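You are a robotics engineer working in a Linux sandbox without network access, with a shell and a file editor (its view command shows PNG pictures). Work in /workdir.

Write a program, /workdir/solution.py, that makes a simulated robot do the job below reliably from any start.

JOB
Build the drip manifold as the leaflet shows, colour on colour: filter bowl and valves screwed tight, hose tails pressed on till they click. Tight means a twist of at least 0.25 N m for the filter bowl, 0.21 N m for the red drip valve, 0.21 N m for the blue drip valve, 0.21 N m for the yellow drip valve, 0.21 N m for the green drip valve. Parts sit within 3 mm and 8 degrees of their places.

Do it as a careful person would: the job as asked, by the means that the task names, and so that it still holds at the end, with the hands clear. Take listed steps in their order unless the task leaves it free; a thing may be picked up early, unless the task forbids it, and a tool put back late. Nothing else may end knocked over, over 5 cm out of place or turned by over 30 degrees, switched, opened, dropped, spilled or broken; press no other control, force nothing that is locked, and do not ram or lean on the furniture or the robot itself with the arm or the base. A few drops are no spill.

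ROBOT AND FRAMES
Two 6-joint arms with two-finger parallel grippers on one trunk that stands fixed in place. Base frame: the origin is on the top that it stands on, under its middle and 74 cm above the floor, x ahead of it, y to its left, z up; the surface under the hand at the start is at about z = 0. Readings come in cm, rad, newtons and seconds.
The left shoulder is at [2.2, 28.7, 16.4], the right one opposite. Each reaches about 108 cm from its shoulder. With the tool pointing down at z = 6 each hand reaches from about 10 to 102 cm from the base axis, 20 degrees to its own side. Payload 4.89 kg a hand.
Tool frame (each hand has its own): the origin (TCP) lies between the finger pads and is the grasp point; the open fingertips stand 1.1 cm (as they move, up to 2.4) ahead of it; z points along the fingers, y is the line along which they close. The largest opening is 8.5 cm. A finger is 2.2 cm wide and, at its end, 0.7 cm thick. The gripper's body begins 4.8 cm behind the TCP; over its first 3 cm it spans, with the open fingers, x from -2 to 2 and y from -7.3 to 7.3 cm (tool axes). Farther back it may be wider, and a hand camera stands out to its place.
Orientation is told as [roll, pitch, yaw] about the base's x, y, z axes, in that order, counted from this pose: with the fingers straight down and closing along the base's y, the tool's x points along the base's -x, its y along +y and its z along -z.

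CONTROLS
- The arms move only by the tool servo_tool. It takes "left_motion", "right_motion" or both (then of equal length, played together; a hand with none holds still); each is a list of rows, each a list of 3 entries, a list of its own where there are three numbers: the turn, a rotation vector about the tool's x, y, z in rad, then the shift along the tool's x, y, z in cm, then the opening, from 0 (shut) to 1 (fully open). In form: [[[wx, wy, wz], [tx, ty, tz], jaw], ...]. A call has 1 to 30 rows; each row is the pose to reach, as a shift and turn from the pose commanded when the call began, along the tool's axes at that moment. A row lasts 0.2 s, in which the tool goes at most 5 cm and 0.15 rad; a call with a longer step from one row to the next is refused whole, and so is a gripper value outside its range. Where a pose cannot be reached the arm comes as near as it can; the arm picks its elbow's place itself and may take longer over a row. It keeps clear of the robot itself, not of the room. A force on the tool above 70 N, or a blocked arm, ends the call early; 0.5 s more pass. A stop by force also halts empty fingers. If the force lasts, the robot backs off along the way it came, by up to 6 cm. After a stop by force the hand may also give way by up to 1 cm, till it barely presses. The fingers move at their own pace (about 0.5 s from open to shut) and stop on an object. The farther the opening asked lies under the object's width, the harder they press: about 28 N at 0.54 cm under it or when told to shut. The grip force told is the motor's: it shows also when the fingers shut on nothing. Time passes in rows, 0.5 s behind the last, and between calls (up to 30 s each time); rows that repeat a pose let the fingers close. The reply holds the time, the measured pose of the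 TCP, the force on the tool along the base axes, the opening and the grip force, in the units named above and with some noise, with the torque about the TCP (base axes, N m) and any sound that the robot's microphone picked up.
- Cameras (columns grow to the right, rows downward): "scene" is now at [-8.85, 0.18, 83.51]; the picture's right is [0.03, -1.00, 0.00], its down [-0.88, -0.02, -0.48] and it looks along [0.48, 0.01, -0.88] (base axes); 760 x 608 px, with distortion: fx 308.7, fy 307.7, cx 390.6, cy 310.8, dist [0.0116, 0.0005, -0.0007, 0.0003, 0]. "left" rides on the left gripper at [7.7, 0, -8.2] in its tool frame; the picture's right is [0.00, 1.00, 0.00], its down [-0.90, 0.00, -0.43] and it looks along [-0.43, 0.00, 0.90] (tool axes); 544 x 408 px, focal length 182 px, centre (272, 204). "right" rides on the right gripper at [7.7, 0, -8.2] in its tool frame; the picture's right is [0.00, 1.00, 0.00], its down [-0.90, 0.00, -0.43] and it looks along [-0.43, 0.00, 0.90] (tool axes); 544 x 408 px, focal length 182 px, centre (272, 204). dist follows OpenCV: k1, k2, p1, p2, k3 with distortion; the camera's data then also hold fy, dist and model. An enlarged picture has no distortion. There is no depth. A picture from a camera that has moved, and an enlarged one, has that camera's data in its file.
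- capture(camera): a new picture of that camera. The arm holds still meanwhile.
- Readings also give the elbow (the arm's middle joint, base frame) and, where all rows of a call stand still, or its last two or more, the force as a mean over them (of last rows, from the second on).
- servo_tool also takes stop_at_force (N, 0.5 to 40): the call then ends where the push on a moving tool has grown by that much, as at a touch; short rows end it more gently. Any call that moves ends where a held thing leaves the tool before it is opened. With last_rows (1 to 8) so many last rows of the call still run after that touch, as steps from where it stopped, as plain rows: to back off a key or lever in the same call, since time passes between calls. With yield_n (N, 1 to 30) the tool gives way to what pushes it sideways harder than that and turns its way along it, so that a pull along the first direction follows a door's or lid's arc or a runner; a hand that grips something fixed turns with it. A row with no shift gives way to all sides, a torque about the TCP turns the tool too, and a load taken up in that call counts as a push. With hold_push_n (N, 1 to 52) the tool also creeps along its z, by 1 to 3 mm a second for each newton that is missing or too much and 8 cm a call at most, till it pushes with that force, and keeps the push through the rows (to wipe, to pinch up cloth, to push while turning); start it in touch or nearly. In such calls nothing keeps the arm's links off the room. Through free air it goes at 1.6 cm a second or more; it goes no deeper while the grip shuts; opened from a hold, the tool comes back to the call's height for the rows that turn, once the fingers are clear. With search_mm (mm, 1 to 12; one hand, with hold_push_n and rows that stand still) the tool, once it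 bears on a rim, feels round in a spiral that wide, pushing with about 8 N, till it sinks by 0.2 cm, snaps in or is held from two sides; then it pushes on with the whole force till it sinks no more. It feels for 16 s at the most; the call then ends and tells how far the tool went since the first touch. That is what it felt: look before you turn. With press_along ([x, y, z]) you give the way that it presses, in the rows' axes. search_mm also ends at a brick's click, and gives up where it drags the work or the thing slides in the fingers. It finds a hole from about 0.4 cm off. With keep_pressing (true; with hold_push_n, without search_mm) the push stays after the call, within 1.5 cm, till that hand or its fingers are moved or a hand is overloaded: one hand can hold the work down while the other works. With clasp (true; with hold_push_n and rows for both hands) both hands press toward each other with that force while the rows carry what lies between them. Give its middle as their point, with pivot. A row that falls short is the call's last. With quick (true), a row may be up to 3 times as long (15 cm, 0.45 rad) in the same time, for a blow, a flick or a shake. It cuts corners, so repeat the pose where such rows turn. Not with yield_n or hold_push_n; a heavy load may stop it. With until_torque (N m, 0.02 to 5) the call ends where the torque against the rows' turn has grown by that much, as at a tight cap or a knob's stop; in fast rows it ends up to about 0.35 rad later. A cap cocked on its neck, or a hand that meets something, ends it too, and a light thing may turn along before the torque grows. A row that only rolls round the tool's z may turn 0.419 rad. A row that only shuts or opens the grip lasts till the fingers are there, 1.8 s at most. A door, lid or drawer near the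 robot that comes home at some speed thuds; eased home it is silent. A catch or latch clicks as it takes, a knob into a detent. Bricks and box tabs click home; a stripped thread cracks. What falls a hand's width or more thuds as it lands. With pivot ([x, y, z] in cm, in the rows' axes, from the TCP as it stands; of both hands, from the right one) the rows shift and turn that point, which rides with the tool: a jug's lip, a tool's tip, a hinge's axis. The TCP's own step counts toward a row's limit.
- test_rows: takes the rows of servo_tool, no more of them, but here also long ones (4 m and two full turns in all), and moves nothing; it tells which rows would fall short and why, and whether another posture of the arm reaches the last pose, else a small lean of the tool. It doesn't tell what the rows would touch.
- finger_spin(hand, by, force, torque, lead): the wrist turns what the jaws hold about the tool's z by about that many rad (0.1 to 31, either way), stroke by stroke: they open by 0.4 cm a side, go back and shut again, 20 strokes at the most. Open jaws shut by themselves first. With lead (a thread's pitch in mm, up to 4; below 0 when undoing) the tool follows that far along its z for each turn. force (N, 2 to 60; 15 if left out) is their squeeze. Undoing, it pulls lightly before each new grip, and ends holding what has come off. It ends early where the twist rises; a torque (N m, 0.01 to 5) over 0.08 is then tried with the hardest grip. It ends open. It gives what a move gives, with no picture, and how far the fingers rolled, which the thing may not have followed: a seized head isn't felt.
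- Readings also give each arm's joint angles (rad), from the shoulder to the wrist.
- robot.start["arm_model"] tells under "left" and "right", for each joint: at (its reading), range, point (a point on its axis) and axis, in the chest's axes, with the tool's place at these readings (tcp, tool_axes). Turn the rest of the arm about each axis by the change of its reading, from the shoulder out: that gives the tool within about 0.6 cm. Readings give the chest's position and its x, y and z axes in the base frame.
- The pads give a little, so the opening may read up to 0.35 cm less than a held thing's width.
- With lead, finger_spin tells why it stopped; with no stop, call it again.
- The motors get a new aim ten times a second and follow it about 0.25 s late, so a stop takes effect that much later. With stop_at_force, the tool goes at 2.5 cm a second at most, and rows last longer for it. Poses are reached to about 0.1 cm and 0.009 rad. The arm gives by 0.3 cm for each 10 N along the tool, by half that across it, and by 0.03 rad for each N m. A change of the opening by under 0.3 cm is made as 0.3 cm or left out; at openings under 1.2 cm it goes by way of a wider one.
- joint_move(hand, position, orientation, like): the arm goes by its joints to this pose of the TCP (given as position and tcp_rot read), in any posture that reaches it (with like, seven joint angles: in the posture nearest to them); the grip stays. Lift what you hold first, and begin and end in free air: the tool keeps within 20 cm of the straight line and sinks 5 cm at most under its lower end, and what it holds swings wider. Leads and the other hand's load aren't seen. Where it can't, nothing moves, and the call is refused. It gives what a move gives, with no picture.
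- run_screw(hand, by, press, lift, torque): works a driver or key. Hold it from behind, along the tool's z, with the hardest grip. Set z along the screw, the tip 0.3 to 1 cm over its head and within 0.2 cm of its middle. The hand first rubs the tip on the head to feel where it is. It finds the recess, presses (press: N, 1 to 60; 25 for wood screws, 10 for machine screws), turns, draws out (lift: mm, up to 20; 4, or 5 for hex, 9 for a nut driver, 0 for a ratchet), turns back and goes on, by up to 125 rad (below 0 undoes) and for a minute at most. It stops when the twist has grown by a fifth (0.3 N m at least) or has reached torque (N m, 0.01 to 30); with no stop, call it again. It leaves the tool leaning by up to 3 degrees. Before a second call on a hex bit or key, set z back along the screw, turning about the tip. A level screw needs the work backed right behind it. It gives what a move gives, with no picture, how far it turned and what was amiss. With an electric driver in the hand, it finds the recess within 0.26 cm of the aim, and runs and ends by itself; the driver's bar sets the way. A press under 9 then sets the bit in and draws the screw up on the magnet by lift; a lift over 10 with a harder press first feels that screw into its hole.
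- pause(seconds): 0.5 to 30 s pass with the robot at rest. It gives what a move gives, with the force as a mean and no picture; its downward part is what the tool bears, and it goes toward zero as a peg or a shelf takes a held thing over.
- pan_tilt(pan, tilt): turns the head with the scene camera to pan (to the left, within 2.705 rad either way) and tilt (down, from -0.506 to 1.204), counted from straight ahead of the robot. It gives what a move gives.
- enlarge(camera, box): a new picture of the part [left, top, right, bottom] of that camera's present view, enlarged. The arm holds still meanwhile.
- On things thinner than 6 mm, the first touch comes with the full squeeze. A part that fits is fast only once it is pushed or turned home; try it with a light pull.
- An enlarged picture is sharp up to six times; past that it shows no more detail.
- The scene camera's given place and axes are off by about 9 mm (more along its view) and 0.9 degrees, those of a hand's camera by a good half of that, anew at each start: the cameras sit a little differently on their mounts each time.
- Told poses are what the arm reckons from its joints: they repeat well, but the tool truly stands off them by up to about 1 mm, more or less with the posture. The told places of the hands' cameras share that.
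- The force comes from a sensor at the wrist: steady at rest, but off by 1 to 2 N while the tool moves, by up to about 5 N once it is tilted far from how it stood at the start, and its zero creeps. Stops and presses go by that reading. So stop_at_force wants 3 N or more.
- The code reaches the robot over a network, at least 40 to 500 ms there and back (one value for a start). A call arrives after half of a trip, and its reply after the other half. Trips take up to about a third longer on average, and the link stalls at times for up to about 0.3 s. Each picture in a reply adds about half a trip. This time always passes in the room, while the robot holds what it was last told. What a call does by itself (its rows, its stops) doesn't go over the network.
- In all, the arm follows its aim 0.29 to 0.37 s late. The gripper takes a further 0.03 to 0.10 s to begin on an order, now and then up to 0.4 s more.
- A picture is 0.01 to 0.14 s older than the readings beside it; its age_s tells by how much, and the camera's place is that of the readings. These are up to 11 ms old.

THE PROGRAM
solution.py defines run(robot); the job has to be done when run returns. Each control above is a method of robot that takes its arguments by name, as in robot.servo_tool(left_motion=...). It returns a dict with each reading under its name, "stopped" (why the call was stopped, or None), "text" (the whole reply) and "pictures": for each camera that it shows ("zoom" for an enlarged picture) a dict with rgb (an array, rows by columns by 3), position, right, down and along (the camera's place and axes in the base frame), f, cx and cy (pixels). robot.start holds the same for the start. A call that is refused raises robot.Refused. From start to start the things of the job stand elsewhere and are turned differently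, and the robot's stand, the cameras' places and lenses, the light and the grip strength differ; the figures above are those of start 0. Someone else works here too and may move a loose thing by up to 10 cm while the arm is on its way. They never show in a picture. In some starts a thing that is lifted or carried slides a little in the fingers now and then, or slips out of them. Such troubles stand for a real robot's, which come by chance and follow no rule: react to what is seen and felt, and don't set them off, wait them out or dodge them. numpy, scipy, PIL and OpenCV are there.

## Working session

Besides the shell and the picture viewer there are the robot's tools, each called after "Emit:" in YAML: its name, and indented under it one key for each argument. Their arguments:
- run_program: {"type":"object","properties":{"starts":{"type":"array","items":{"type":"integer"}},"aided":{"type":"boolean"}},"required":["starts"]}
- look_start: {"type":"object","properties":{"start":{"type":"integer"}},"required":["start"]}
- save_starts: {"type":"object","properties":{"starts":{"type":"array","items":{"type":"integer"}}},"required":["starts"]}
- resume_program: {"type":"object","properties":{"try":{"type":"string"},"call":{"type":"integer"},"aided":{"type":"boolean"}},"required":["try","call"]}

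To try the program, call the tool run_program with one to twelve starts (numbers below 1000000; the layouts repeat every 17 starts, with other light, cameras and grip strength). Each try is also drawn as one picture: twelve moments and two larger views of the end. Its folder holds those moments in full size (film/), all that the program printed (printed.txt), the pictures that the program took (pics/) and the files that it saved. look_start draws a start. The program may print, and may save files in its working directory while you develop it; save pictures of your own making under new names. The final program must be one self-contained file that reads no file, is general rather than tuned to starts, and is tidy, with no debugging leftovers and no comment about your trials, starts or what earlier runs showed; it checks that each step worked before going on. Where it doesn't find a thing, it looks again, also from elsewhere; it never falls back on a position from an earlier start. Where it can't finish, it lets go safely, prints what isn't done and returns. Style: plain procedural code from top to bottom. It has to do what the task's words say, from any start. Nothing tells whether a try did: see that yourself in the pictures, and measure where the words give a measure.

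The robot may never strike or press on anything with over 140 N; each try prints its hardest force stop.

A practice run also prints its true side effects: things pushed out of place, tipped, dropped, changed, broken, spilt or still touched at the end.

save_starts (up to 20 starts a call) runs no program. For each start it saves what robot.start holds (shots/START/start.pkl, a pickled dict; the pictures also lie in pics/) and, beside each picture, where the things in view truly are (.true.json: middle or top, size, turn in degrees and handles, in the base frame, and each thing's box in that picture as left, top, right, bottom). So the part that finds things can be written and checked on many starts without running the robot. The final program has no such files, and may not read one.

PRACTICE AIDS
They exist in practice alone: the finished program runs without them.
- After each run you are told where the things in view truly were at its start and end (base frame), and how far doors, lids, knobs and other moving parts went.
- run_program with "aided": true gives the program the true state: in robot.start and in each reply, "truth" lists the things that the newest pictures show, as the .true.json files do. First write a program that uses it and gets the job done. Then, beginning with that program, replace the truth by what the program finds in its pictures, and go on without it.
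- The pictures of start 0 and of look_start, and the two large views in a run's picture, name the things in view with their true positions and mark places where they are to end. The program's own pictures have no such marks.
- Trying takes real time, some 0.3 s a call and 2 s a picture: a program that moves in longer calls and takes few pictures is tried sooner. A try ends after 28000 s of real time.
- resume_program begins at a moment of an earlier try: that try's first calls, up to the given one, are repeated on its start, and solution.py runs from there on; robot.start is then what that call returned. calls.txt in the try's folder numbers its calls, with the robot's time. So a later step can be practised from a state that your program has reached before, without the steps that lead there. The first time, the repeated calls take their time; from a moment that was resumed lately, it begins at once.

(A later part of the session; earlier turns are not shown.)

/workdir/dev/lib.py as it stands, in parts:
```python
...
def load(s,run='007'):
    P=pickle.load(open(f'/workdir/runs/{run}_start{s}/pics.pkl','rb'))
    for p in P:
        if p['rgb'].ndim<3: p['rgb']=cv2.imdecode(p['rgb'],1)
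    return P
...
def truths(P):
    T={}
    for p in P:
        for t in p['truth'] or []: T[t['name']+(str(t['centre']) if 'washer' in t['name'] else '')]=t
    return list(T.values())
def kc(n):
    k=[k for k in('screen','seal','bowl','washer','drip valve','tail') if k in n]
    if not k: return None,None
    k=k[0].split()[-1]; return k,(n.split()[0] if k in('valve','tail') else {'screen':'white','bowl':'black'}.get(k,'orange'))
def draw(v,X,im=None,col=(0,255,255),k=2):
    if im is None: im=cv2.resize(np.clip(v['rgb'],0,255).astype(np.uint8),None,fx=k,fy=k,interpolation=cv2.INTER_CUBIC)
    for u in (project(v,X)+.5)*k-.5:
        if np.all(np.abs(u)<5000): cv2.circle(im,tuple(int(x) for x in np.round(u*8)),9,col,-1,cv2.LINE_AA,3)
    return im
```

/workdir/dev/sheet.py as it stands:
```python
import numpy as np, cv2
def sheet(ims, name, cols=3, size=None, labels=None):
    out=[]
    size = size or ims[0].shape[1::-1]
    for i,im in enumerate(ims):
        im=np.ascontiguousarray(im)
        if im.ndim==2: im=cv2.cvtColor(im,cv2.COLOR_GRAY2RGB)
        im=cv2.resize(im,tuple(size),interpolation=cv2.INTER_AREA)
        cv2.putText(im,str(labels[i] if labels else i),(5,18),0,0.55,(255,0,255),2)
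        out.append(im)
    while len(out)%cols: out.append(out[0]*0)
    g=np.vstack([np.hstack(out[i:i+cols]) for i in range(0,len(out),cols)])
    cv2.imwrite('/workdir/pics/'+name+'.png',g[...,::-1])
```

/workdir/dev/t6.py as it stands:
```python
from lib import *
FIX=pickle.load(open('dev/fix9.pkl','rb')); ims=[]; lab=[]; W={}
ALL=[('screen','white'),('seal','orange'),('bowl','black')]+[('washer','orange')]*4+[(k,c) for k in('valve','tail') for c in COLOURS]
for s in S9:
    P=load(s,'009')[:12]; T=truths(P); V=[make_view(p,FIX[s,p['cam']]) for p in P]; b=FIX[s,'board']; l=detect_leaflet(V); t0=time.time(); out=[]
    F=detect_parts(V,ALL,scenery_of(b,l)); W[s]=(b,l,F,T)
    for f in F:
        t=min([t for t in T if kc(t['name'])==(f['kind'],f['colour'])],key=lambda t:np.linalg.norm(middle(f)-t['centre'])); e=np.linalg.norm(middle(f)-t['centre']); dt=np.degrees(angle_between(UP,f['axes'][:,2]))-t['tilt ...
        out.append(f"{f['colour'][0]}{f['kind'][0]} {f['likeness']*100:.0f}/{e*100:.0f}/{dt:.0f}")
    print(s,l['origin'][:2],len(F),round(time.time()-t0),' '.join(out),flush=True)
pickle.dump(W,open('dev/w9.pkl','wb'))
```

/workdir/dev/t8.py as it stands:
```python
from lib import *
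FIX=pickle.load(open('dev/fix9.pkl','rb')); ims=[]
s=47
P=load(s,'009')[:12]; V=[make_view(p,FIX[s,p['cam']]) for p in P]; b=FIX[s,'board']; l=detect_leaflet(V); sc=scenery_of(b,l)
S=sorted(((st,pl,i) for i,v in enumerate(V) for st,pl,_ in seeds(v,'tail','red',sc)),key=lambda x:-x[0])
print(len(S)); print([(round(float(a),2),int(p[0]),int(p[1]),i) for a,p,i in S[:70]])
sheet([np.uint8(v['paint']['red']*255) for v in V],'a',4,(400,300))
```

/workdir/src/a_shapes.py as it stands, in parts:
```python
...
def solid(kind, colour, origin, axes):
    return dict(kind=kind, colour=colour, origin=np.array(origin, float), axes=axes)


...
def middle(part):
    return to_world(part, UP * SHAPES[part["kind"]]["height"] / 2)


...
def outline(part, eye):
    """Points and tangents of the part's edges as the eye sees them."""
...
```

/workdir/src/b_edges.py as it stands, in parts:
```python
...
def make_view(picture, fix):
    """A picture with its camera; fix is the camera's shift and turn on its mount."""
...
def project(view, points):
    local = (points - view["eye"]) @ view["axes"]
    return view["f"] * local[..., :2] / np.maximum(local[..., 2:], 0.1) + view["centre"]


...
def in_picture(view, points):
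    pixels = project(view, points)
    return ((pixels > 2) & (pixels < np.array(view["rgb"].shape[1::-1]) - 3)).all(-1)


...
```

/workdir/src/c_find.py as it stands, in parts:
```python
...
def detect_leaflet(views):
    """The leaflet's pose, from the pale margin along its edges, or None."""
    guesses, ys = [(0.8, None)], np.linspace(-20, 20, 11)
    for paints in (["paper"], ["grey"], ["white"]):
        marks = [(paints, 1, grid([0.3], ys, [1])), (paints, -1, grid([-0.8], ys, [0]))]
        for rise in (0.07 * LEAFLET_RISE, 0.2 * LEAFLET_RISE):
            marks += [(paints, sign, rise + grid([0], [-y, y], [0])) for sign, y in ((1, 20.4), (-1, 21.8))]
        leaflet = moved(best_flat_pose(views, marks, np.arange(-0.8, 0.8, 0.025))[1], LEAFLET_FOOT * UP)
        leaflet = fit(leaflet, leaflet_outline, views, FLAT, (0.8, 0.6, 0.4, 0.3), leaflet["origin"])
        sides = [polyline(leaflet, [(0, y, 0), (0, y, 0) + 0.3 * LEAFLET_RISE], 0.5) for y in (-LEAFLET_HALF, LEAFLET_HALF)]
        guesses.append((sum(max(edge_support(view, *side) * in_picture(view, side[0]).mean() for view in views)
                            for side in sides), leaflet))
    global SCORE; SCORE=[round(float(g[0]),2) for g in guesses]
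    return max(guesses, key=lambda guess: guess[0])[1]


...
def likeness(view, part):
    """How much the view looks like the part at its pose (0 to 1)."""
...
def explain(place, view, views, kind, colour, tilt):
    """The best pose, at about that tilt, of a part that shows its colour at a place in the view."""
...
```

View /workdir/pics/a.png

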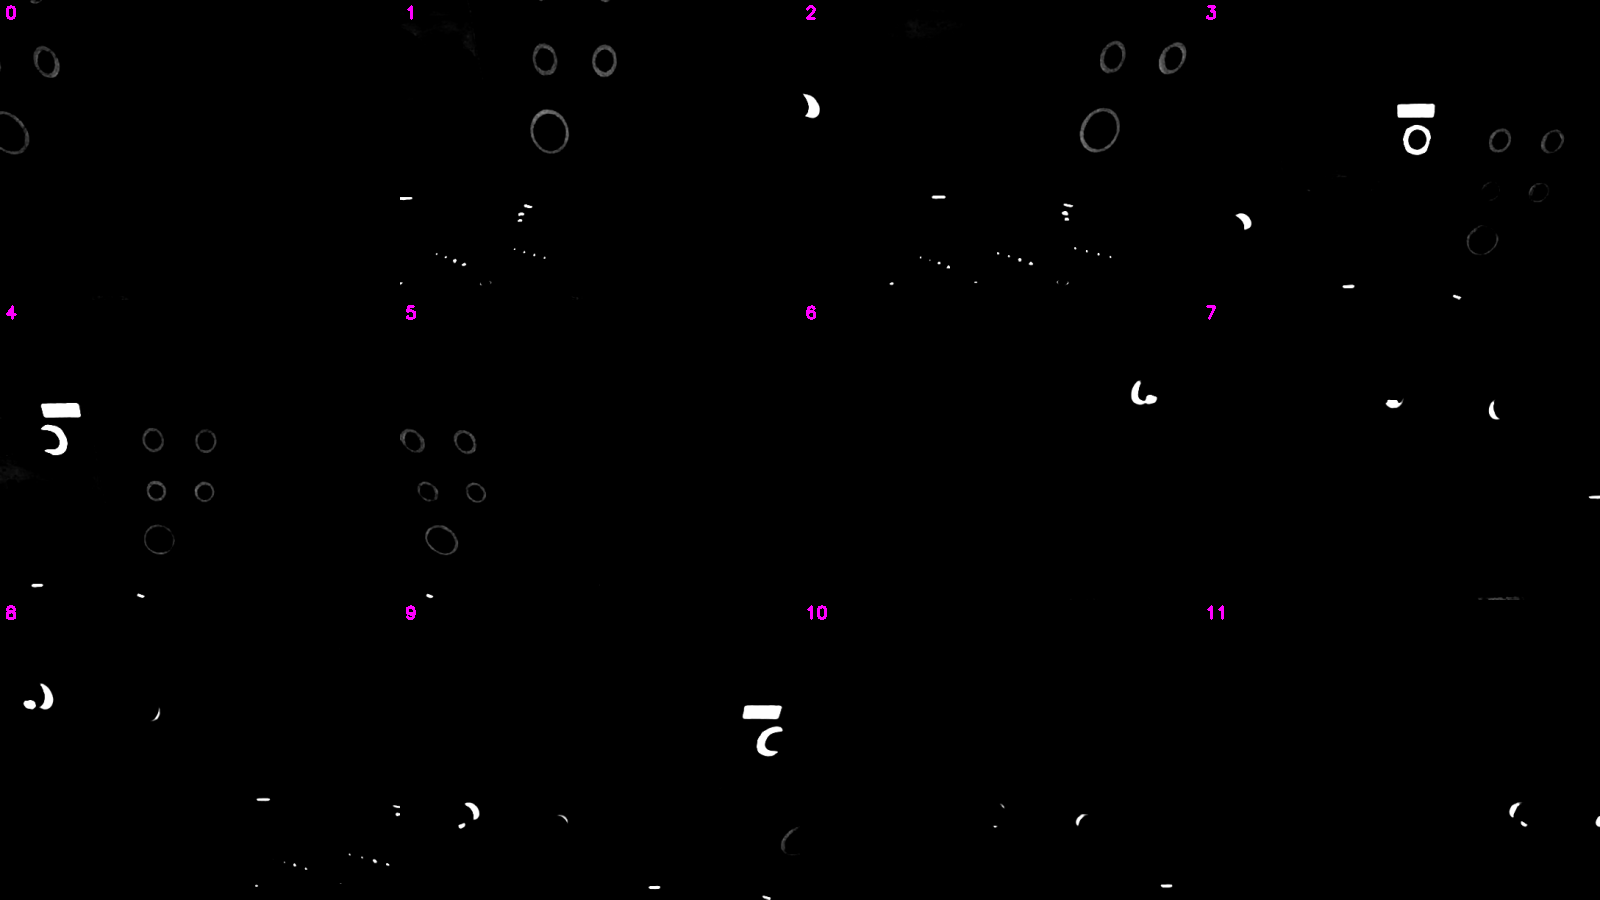

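```bash
cd /workdir && sed -i 's/(0.8, None)/(1.2, None)/; /global SCORE/d' src/c_find.py && cat >> dev/t8.py <<'E'
for st,pl,i in S[:10]:
    p=explain(pl,V[i],V,'tail','red',0); print(i,pl,p['likeness'],p.get('origin'),p['likeness'] and [round(likeness(v,p),2) for v in V if in_picture(v,middle(p))])
print([t for t in truths(P) if 'red' in t['name']])
E
python3 dev/t8.py | tail -11; python3 dev/t6.py
```

```text
3 [ 40.4 -15.6   2. ] 0.520413545208608 [ 40.382 -16.822   0.896] [0.49, 0.49, 0.43, 0.28, 0.55]
2 [ 40.8 -15.6   2. ] 0.5086156315443172 [ 40.409 -16.828   0.874] [0.54, 0.44, 0.41, 0.29, 0.47]
9 [ 38.4 -30.    2. ] 0.3824679417030352 [ 38.607 -31.704   0.622] [0.38, 0.38, 0.23, 0.29, 0.07, 0.31]
8 [ 39.6 -30.4   2. ] 0.29977634015171556 [ 38.613 -31.544   0.603] [0.28, 0.28, 0.27, 0.27, 0.12, 0.32]
6 [ 39.2 -32.4   2. ] 0.31839963998269655 [ 38.708 -31.509   0.349] [0.26, 0.36, 0.26, 0.22, 0.16, 0.27]
11 [ 38.  -32.8   2. ] 0.43736012526203444 [ 38.833 -31.684   0.656] [0.34, 0.54, 0.32, 0.25, 0.08, 0.23]
7 [ 40.  -31.6   2. ] 0.41348298938766187 [ 38.844 -31.432   0.953] [0.29, 0.46, 0.31, 0.37, 0.11, 0.23]
7 [ 40.8 -18.    2. ] 0.4971839977780431 [ 40.566 -16.858   0.849] [0.53, 0.46, 0.44, 0.4, 0.43]
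10 [ 40. -18.   2.] 0.5478035061500265 [ 40.54  -16.877   0.869] [0.63, 0.35, 0.47, 0.4, 0.43]
4 [26.  11.6  2. ] 0 None 0
[{'name': 'red drip valve', 'centre': [38.8, -31.5, 3.8], 'size': [3.2, 3.4, 5.8], 'yaw': 84.0, 'tilt': 0, 'foot_top_z': [0.9, 6.7]}, {'name': 'red hose tail', 'centre': [40.5, -16.8, 3.4], 'size': [2.9, 2.9, 5.0], 'yaw': 100.0, 'tilt': 0, 'foot_top_z': [0.9, 5.9]}]
34 [51.675  2.003] 15 5 ws 81/4/0 os 83/13/5 bb 89/4/0 ow 82/5/4 ow 81/7/1 ow 79/5/0 ow 74/34/1 gv 68/8/1 yv 72/11/1 bv 84/6/0 rv 63/6/1 gt 65/5/3 yt 66/15/3 bt 76/18/2 rt 74/6/1
35 [51.635 11.923] 15 6 ws 87/12/0 os 82/7/5 bb 89/2/1 ow 89/2/1 ow 83/29/2 ow 83/3/9 ow 79/9/9 gv 67/7/-0 yv 81/10/2 bv 84/14/0 rv 75/13/1 gt 84/12/1 yt 83/9/1 bt 84/12/0 rt 86/12/1
36 [51.637  2.077] 15 20 ws 80/4/0 os 78/1/5 bb 72/38/-8 ow 85/4/4 ow 82/5/3 ow 81/7/1 ow 75/3/1 gv 51/27/1 yv 61/27/1 bv 82/8/0 rv 69/22/0 gt 66/22/3 yt 70/36/1 bt 65/28/2 rt 65/32/5
37 [51.913 15.95 ] 15 21 ws 82/14/0 os 79/9/5 bb 91/9/0 ow 89/7/3 ow 83/7/8 ow 79/12/1 ow 79/8/10 gv 63/17/-1 yv 67/33/0 bv 78/17/0 rv 56/23/-5 gt 85/9/1 yt 77/13/1 bt 63/24/2 rt 88/8/0
39 [52.3  18.67] 15 20 ws 82/7/0 os 81/7/5 bb 87/7/0 ow 80/16/1 ow 80/9/8 ow 79/23/3 ow 78/9/9 gv 64/12/-1 yv 71/18/-1 bv 78/10/1 rv 58/14/1 gt 68/26/-0 yt 72/11/2 bt 67/10/1 rt 76/21/1
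40 [52.002 11.323] 15 5 ws 75/11/1 os 80/12/4 bb 70/9/1 ow 82/15/2 ow 81/10/2 ow 81/19/2 ow 76/15/3 gv 65/21/-0 yv 67/18/1 bv 79/1/0 rv 78/10/0 gt 73/15/1 yt 79/16/1 bt 86/12/1 rt 85/13/1
42 [52.26  11.547] 15 5 ws 71/6/1 os 82/8/2 bb 89/10/0 ow 83/6/5 ow 81/7/4 ow 80/5/1 ow 78/10/1 gv 72/14/0 yv 82/6/1 bv 75/7/0 rv 83/15/0 gt 86/10/1 yt 83/3/1 bt 77/10/0 rt 79/7/0
43 [51.667  2.138] 15 7 ws 68/7/1 os 73/23/7 bb 63/64/-16 ow 76/10/2 ow 72/9/7 ow 68/4/3 ow 68/40/7 gv 80/22/0 yv 67/21/1 bv 69/13/1 rv 75/8/0 gt 56/4/4 yt 74/20/1 bt 57/19/3 rt 65/19/1
46 [52.374  2.992] 15 3 ws 69/23/2 os 75/16/7 bb 80/20/-0 ow 78/10/9 ow 70/23/4 ow 70/23/3 ow 67/11/7 gv 86/13/0 yv 83/7/0 bv 77/9/-1 rv 86/6/0 gt 85/10/0 yt 82/11/0 bt 93/9/0 rt 72/15/2
47 [51.835  5.88 ] 15 27 ws 75/7/1 os 74/9/5 bb 88/5/-0 ow 81/9/3 ow 79/15/4 ow 75/7/7 ow 74/7/7 gv 53/27/0 yv 56/24/-2 bv 70/12/1 rv 66/14/1 gt 71/30/2 yt 72/52/7 bt 66/22/1 rt 58/3076/20
49 [51.513 11.897] 15 5 ws 63/13/4 os 75/21/6 bb 83/8/0 ow 79/9/5 ow 75/14/9 ow 74/6/2 ow 70/19/7 gv 76/12/0 yv 79/16/1 bv 67/14/1 rv 75/15/0 gt 75/6/0 yt 80/17/0 bt 80/17/2 rt 69/26/3
50 [51.771 12.067] 15 22 ws 76/9/1 os 78/16/5 bb 63/10/1 ow 78/10/6 ow 77/14/2 ow 76/23/4 ow 76/14/9 gv 77/27/0 yv 71/11/2 bv 65/20/1 rv 56/23/-1 gt 77/36/3 yt 75/24/0 bt 58/24/2 rt 76/24/2
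```

```bash
cd /workdir && cat > dev/t8.py <<'E'
from lib import *
FIX=pickle.load(open('dev/fix9.pkl','rb')); W=pickle.load(open('dev/w9.pkl','rb')); ims=[]; lab=[]
for s in (47,36):
  P=load(s,'009')[:12]; V=[make_view(p,FIX[s,p['cam']]) for p in P]; b,l,F,T=W[s]
  print(FIX[s,'right'],[middle(f) for f in F if f['kind']=='tail'])
  for t in T:
    k,c=kc(t['name'])
    if k=='tail' and c in('red','yellow') :
        p=solid(k,c,np.array(t['centre'])-[0,0,2.5],np.eye(3))
        for i,v in enumerate(V):
            if i>5 and in_picture(v,middle(p)):
                im=draw(v,outline(p,v['eye'])[0],k=3); u=np.int32(project(v,middle(p))*3); im=cv2.copyMakeBorder(im,150,150,150,150,0)[u[1]:u[1]+300,u[0]:u[0]+300]; ims.append(im); lab.append(f"{s} {i} {P[i]['age_s']}")
sheet(ims,'a',6,(300,300),lab)
E
python3 dev/t8.py
```

```text
[ 0.002 -0.182  0.142  0.006  0.002  0.001] [array([ 32.213, -31.462,   3.319]), array([ 29.992, -15.499,   2.988]), array([ 38.002, -46.68 ,   1.321]), array([28.983, 11.35 ,  7.98 ])]
[-0.049  0.297 -1.531  0.002  0.003  0.001] [array([ 42.016, -34.956,   3.396]), array([ 42.585, -24.583,   3.567]), array([ 30.385, -40.409,   3.55 ]), array([ 27.621, -24.853,   3.247])]
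```

View /workdir/pics/a.png

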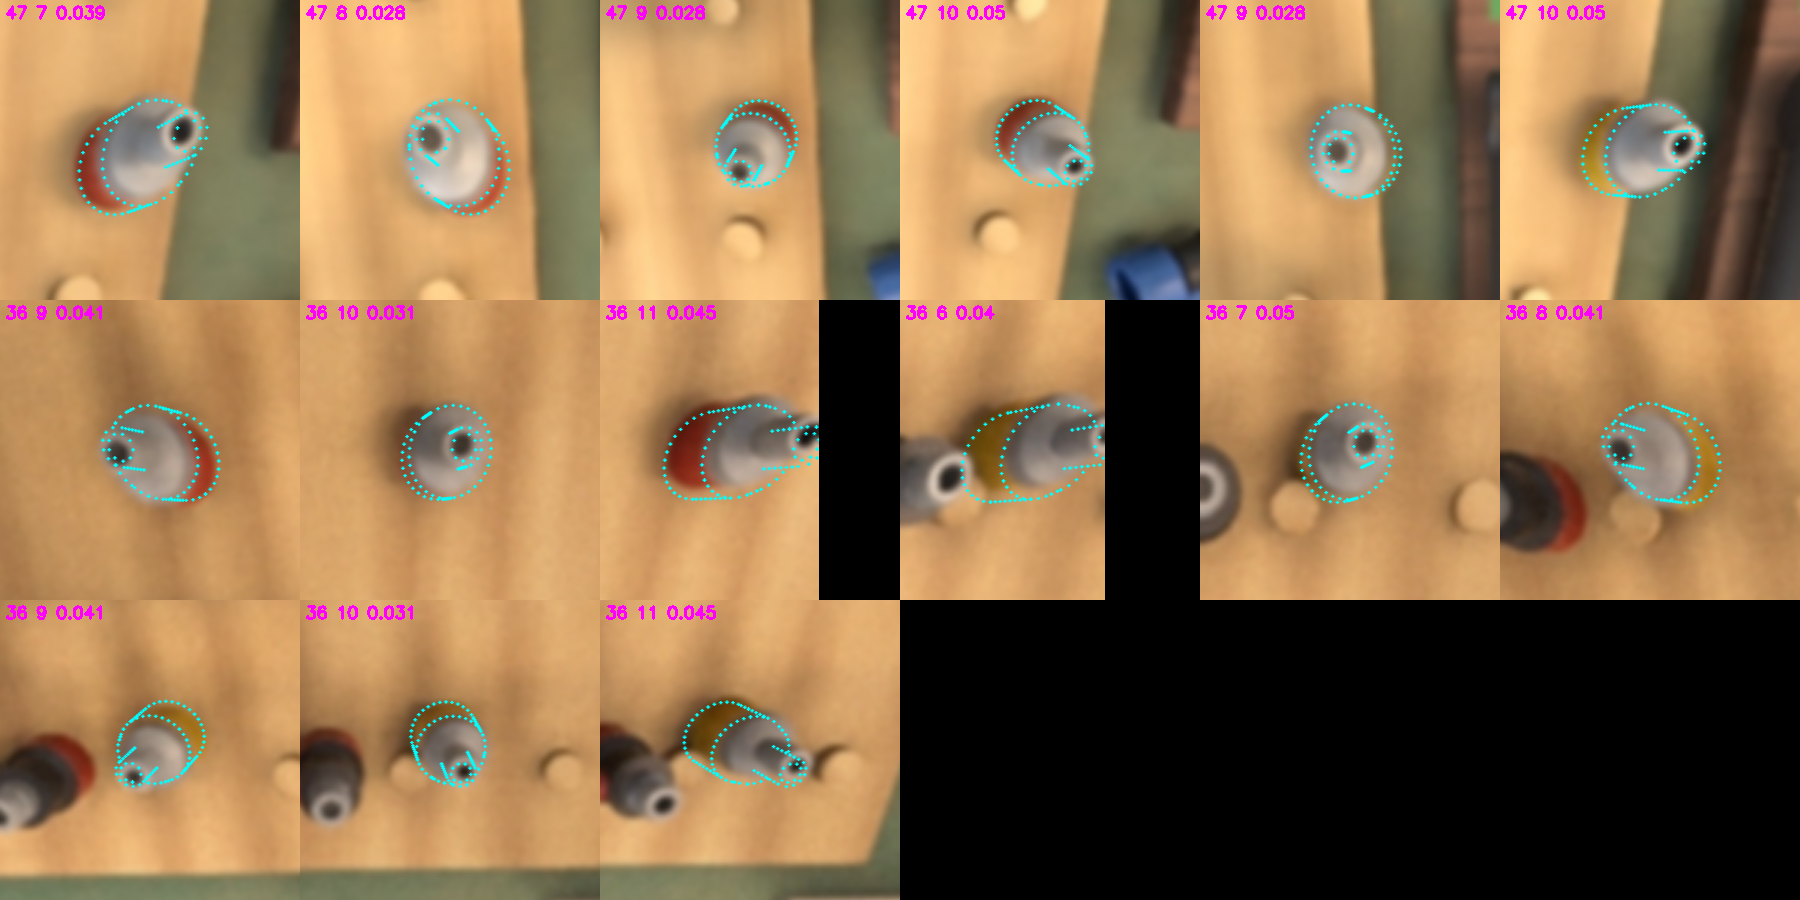

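```bash
cd /workdir && ls runs | tr '\n' ' '; for d in runs/008_*; do echo $d; grep -E "stroke|step| back" $d/printed.txt | sed -E 's/None \[\] \{.*//; s/\[.the torque.*//' | awk '{print}' | cut -c1-150 | tail -n +9 | head -22; done
```

```text
002_start0 003_start0 004_start0 004_start15 005_start0 006_start0 006_start9 007_start18 007_start19 007_start21 007_start22 007_start23 007_start25 007_start26 007_start27 007_start29 007_start30 007_start32 007_start33 008_start0 008_start2 008_start4 008_start7 009_start34 009_start35 009_start36 009_start37 009_start39 009_start40 009_start42 009_start43 009_start46 009_start47 009_start49 009_start50 runs/008_start0
stroke 116.8 [28.77, -1.16, 9.46] [0.002, 0.007, -0.938] F [-6.8, 2.9, 3.1] T [0.18, -0.07, 0.03] g 3.2 27.7 
 back 120.2 [28.87, -1.29, 9.34] [0.003, -0.005, 2.203] F [-0.1, 0.2, 0.2] T [-0.04, -0.02, 0.0] g 4.0 0.1 
stroke 125.3 [28.76, -1.23, 9.25] [0.003, 0.005, -0.926] F [-1.2, 0.4, 1.2] T [-0.15, 0.0, -0.08] g 3.2 28.3 stopped in row 8 (right hand): the torque
  step 126.6 [28.76, -1.22, 9.22] [0.004, 0.005, -1.021] F [-3.4, -3.7, 18.5] T [-0.13, 0.13, 0.17] g 3.2 28.0 
  step 127.8 [28.76, -1.22, 9.13] [0.004, 0.004, -1.117] F [-2.5, -2.6, 11.5] T [-0.1, 0.06, 0.16] g 3.17 28.6 
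  step 129.1 [28.78, -1.21, 9.08] [0.002, 0.003, -1.218] F [-3.6, -2.7, 14.5] T [-0.16, 0.03, 0.25] g 3.11 27.7 
  step 130.3 [28.79, -1.21, 9.06] [0.002, 0.004, -1.311] F [-3.4, -3.8, 14.3] T [0.03, 0.18, 0.29] g 3.11 27.6 
  step 131.5 [28.79, -1.2, 9.04] [0.002, 0.001, -1.406] F [-2.4, -2.0, 12.1] T [-0.08, -0.06, 0.51] g 3.11 27.5 
stroke 166.2 [28.79, -7.84, 10.33] [0.0, 0.005, -0.944] F [-3.7, 3.7, 3.7] T [-0.03, 0.01, 0.02] g 3.2 28.1 
 back 169.7 [28.85, -7.92, 10.17] [-0.004, -0.004, 2.198] F [-0.1, 0.7, 0.1] T [-0.09, -0.02, -0.01] g 4.0 0.0 
stroke 174.2 [28.77, -7.87, 10.1] [0.002, 0.007, -0.946] F [-3.7, 3.1, 3.1] T [0.03, 0.1, 0.01] g 3.2 28.1 
 back 177.7 [28.86, -7.97, 9.99] [0.0, -0.007, 2.196] F [0.2, 0.4, 0.4] T [-0.06, 0.02, 0.0] g 4.0 0.1 
stroke 182.1 [28.76, -7.83, 9.89] [0.0, 0.005, -0.95] F [-3.6, 4.2, 3.4] T [-0.06, 0.01, 0.03] g 3.2 28.0 
 back 185.5 [28.86, -7.94, 9.76] [-0.002, -0.004, 2.199] F [0.1, 0.7, 0.8] T [-0.1, 0.01, -0.01] g 4.0 0.0 
stroke 189.9 [28.76, -7.83, 9.67] [0.0, 0.002, -0.946] F [-4.2, 3.4, 3.2] T [-0.01, 0.0, 0.03] g 3.2 27.9 
 back 193.3 [28.86, -7.93, 9.51] [-0.002, -0.004, 2.196] F [0.0, 0.3, 0.2] T [-0.03, 0.0, -0.01] g 4.0 0.1 
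stroke 198.2 [28.77, -7.85, 9.42] [0.0, 0.005, -0.944] F [-5.6, 2.7, 5.9] T [-0.1, 0.01, 0.03] g 3.2 27.4 
 back 201.6 [28.88, -7.94, 9.26] [-0.002, -0.005, 2.197] F [0.2, 0.1, 0.2] T [0.0, 0.02, -0.01] g 4.0 0.1 
stroke 206.3 [28.73, -7.87, 9.16] [0.002, 0.007, -0.939] F [-0.4, 0.5, 1.2] T [0.02, 0.03, -0.13] g 3.2 27.8 stopped in row 8 (right hand): the torque
  step 207.5 [28.73, -7.86, 9.16] [0.001, 0.005, -1.021] F [-3.2, -2.8, 14.4] T [-0.06, 0.08, 0.23] g 3.2 28.2 
  step 208.8 [28.74, -7.85, 9.09] [0.002, 0.005, -1.121] F [-2.4, -1.8, 12.3] T [-0.09, 0.04, 0.18] g 3.2 27.9 
  step 210.0 [28.76, -7.86, 8.99] [0.002, 0.005, -1.22] F [-2.8, -1.5, 12.5] T [-0.12, 0.0, 0.19] g 3.17 28.2 
runs/008_start2
stroke 84.3 [28.93, -1.45, 9.37] [0.0, -0.009, -0.946] F [2.4, -6.8, 4.5] T [-0.25, -0.01, 0.02] g 3.2 36.2 
 back 87.6 [28.8, -1.27, 9.23] [0.004, -0.004, 2.199] F [-0.2, 0.0, 0.7] T [-0.01, -0.04, 0.0] g 4.07 0.0 
stroke 92.0 [28.88, -1.47, 9.17] [0.001, -0.007, -0.918] F [-1.0, 0.1, 0.3] T [-0.03, -0.05, -0.09] g 3.2 35.9 stopped in row 8 (right hand): the torq
  step 93.1 [28.88, -1.47, 9.14] [0.002, -0.007, -1.004] F [-4.4, -4.4, 18.9] T [-0.1, 0.05, 0.22] g 3.2 35.8 
  step 94.2 [28.89, -1.46, 9.02] [0.002, -0.007, -1.105] F [-3.5, -3.1, 12.0] T [-0.04, 0.03, 0.17] g 3.2 35.7 
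  step 95.3 [28.87, -1.45, 8.95] [0.002, -0.007, -1.206] F [-3.5, -3.7, 12.7] T [0.01, 0.06, 0.15] g 3.17 35.8 
  step 96.4 [28.86, -1.45, 8.92] [0.002, -0.007, -1.306] F [-3.5, -3.8, 14.0] T [-0.05, 0.01, 0.33] g 3.13 36.2 
  step 97.5 [28.85, -1.45, 8.91] [0.002, -0.009, -1.407] F [-3.9, -3.7, 13.8] T [-0.06, 0.04, 0.23] g 3.13 35.5 
  step 98.5 [28.85, -1.46, 8.9] [0.0, -0.009, -1.504] F [-6.7, -3.7, 15.3] T [-0.09, 0.03, 0.31] g 3.13 35.7 
  step 99.7 [28.84, -1.46, 8.9] [0.002, -0.008, -1.6] F [-5.7, -3.1, 14.0] T [-0.13, 0.28, 0.38] g 3.13 35.2 
  step 100.8 [28.83, -1.46, 8.9] [0.004, -0.009, -1.696] F [-6.3, -3.7, 15.0] T [-0.13, 0.25, 0.38] g 3.13 35.9 
  step 101.8 [28.81, -1.48, 8.9] [0.004, -0.009, -1.801] F [-6.7, -4.0, 14.5] T [-0.1, 0.19, 0.42] g 3.13 36.0 
  step 103.0 [28.8, -1.47, 8.86] [0.005, -0.002, -1.899] F [-5.4, -4.5, 11.6] T [0.13, 0.25, 0.47] g 3.17 36.0 
  step 104.0 [28.83, -1.41, 8.85] [0.004, -0.002, -1.998] F [-5.6, -2.2, 14.1] T [-0.03, 0.08, 0.37] g 3.17 35.8 
 back 107.4 [28.92, -1.48, 8.4] [-0.011, 0.005, 1.128] F [0.3, 0.0, 0.2] T [0.0, 0.05, 0.0] g 4.03 0.0 
  step 109.6 [28.85, -1.36, 8.37] [-0.012, 0.002, 1.038] F [-4.4, -0.4, 13.2] T [-0.08, 0.04, 0.35] g 3.28 35.9 
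  step 110.8 [28.92, -1.3, 8.32] [-0.011, -0.003, 0.936] F [-4.1, 3.8, 9.9] T [-0.04, -0.15, 0.16] g 3.28 35.7 
  step 111.9 [28.94, -1.32, 8.33] [0.0, -0.002, 0.838] F [-1.8, -2.6, 17.3] T [0.19, 0.29, 0.33] g 3.28 35.7 
  step 113.0 [28.92, -1.38, 8.39] [-0.004, -0.002, 0.74] F [-3.5, -0.5, 15.7] T [-0.02, 0.02, 0.3] g 3.24 36.0 
  step 114.1 [28.81, -1.42, 8.4] [-0.012, -0.011, 0.647] F [-6.0, -0.2, 13.1] T [-0.26, -0.34, 0.65] g 3.24 35.9 
  step 115.2 [28.85, -1.37, 8.37] [-0.019, -0.009, 0.548] F [-5.6, 1.4, 12.4] T [-0.27, -0.39, 0.48] g 3.28 35.8 
  step 116.3 [28.86, -1.37, 8.35] [-0.023, -0.014, 0.443] F [-3.9, 0.2, 12.6] T [-0.45, -0.47, 0.45] g 3.31 35.8 
runs/008_start4
runs/008_start7
stroke 114.5 [36.89, 8.73, 11.26] [0.002, -0.002, -2.138] F [-2.5, 4.4, 5.5] T [0.16, -0.21, 0.03] g 5.16 35.4 None ['stops so far: 2, the hardest at 
 back 117.8 [36.92, 8.6, 11.14] [-0.005, 0.003, 0.998] F [-0.2, -0.3, 0.2] T [0.04, -0.02, 0.0] g 5.96 0.0 None ['stops so far: 2, the hardest at 102 
stroke 123.5 [36.87, 8.72, 11.05] [0.005, 0.004, -1.768] F [-1.6, 0.6, 0.4] T [-0.05, -0.03, -0.14] g 5.16 35.8 stopped in row 8 (left hand): the torq
  step 124.6 [36.87, 8.72, 11.04] [0.005, 0.003, -1.861] F [-4.9, 2.8, 18.2] T [0.09, 0.14, 0.2] g 5.16 35.7 None ['stops so far: 2, the hardest at 10
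  step 125.7 [36.88, 8.72, 11.04] [0.005, 0.003, -1.958] F [-4.1, 2.0, 13.3] T [0.08, 0.07, 0.28] g 5.16 35.5 None ['stops so far: 2, the hardest at 1
  step 126.8 [36.88, 8.71, 11.03] [0.005, 0.003, -2.061] F [-4.2, 1.8, 13.2] T [0.1, 0.06, 0.34] g 5.16 36.4 None ['stops so far: 2, the hardest at 10
  step 128.0 [36.89, 8.72, 11.02] [0.005, 0.007, -2.156] F [-4.0, 1.5, 13.0] T [0.14, 0.02, 0.37] g 5.16 35.8 None ['stops so far: 2, the hardest at 1
  step 129.1 [36.91, 8.74, 10.98] [0.004, 0.007, -2.253] F [-3.1, 1.5, 12.0] T [0.13, 0.16, 0.51] g 5.12 33.5 None ['stops so far: 2, the hardest at 1
  step 130.2 [36.93, 8.73, 10.88] [0.002, 0.005, -2.332] F [-4.1, 1.2, 12.5] T [0.08, 0.09, 1.07] g 5.12 32.9 None ['stops so far: 2, the hardest at 1
  step 131.3 [37.05, 8.79, 10.89] [0.002, 0.009, -2.442] F [-1.0, 4.2, 13.1] T [0.14, -0.03, 0.79] g 5.16 35.8 None ['stops so far: 2, the hardest at 
  step 132.5 [36.86, 8.67, 10.89] [0.004, 0.009, -2.545] F [-3.8, -1.9, 12.8] T [0.09, 0.06, 0.7] g 5.21 35.7 None ['stops so far: 2, the hardest at 1
  step 133.6 [37.0, 8.74, 10.89] [0.002, 0.01, -2.651] F [-1.4, 0.8, 12.3] T [0.05, -0.11, 0.52] g 5.16 35.9 None ['stops so far: 2, the hardest at 10
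  step 134.7 [36.81, 8.62, 10.9] [0.002, 0.009, -2.751] F [-7.2, -1.2, 16.0] T [0.12, 0.1, 0.46] g 5.12 34.5 None ['stops so far: 2, the hardest at 10
  step 135.8 [36.96, 8.69, 10.9] [0.0, 0.008, -2.843] F [-4.1, -0.1, 15.3] T [-0.13, 0.07, 0.88] g 5.04 32.0 None ['stops so far: 2, the hardest at 10
  step 137.0 [37.03, 8.66, 10.88] [0.0, 0.014, -2.941] F [0.1, 1.3, 12.0] T [-0.16, -0.05, 0.91] g 5.12 34.4 None ['stops so far: 2, the hardest at 10
  step 138.1 [37.06, 8.65, 10.87] [-0.002, 0.012, -3.047] F [1.2, 0.7, 12.3] T [-0.04, -0.03, 0.67] g 5.21 35.7 None ['stops so far: 2, the hardest at
  step 139.2 [36.84, 8.65, 10.9] [-0.001, 0.011, 3.133] F [-4.5, -0.7, 12.7] T [-0.11, 0.02, 0.61] g 5.21 35.8 None ['stops so far: 2, the hardest at 
  step 140.4 [37.02, 8.62, 10.9] [-0.004, 0.012, 3.023] F [0.8, 0.7, 12.4] T [-0.1, -0.12, 0.28] g 5.12 34.5 None ['stops so far: 2, the hardest at 10
 back 143.7 [36.93, 8.74, 10.33] [0.009, -0.008, -0.129] F [-0.3, -0.2, 0.1] T [0.03, -0.05, 0.0] g 5.92 0.0 None ['stops so far: 2, the hardest at 10
  step 146.6 [36.99, 8.67, 10.3] [0.003, -0.004, -0.208] F [-2.6, 2.0, 16.3] T [0.02, 0.0, 0.46] g 5.33 33.1 None ['stops so far: 2, the hardest at 10
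  step 147.7 [36.95, 8.65, 10.17] [0.004, -0.009, -0.29] F [-0.7, -2.5, 10.9] T [-0.03, 0.02, 1.1] g 5.4 35.7 None ['stops so far: 2, the hardest at 1
  step 148.8 [37.0, 8.62, 10.05] [0.003, -0.007, -0.403] F [-0.2, -2.4, 11.4] T [0.04, -0.06, 0.7] g 5.47 35.8 None ['stops so far: 2, the hardest at 
```

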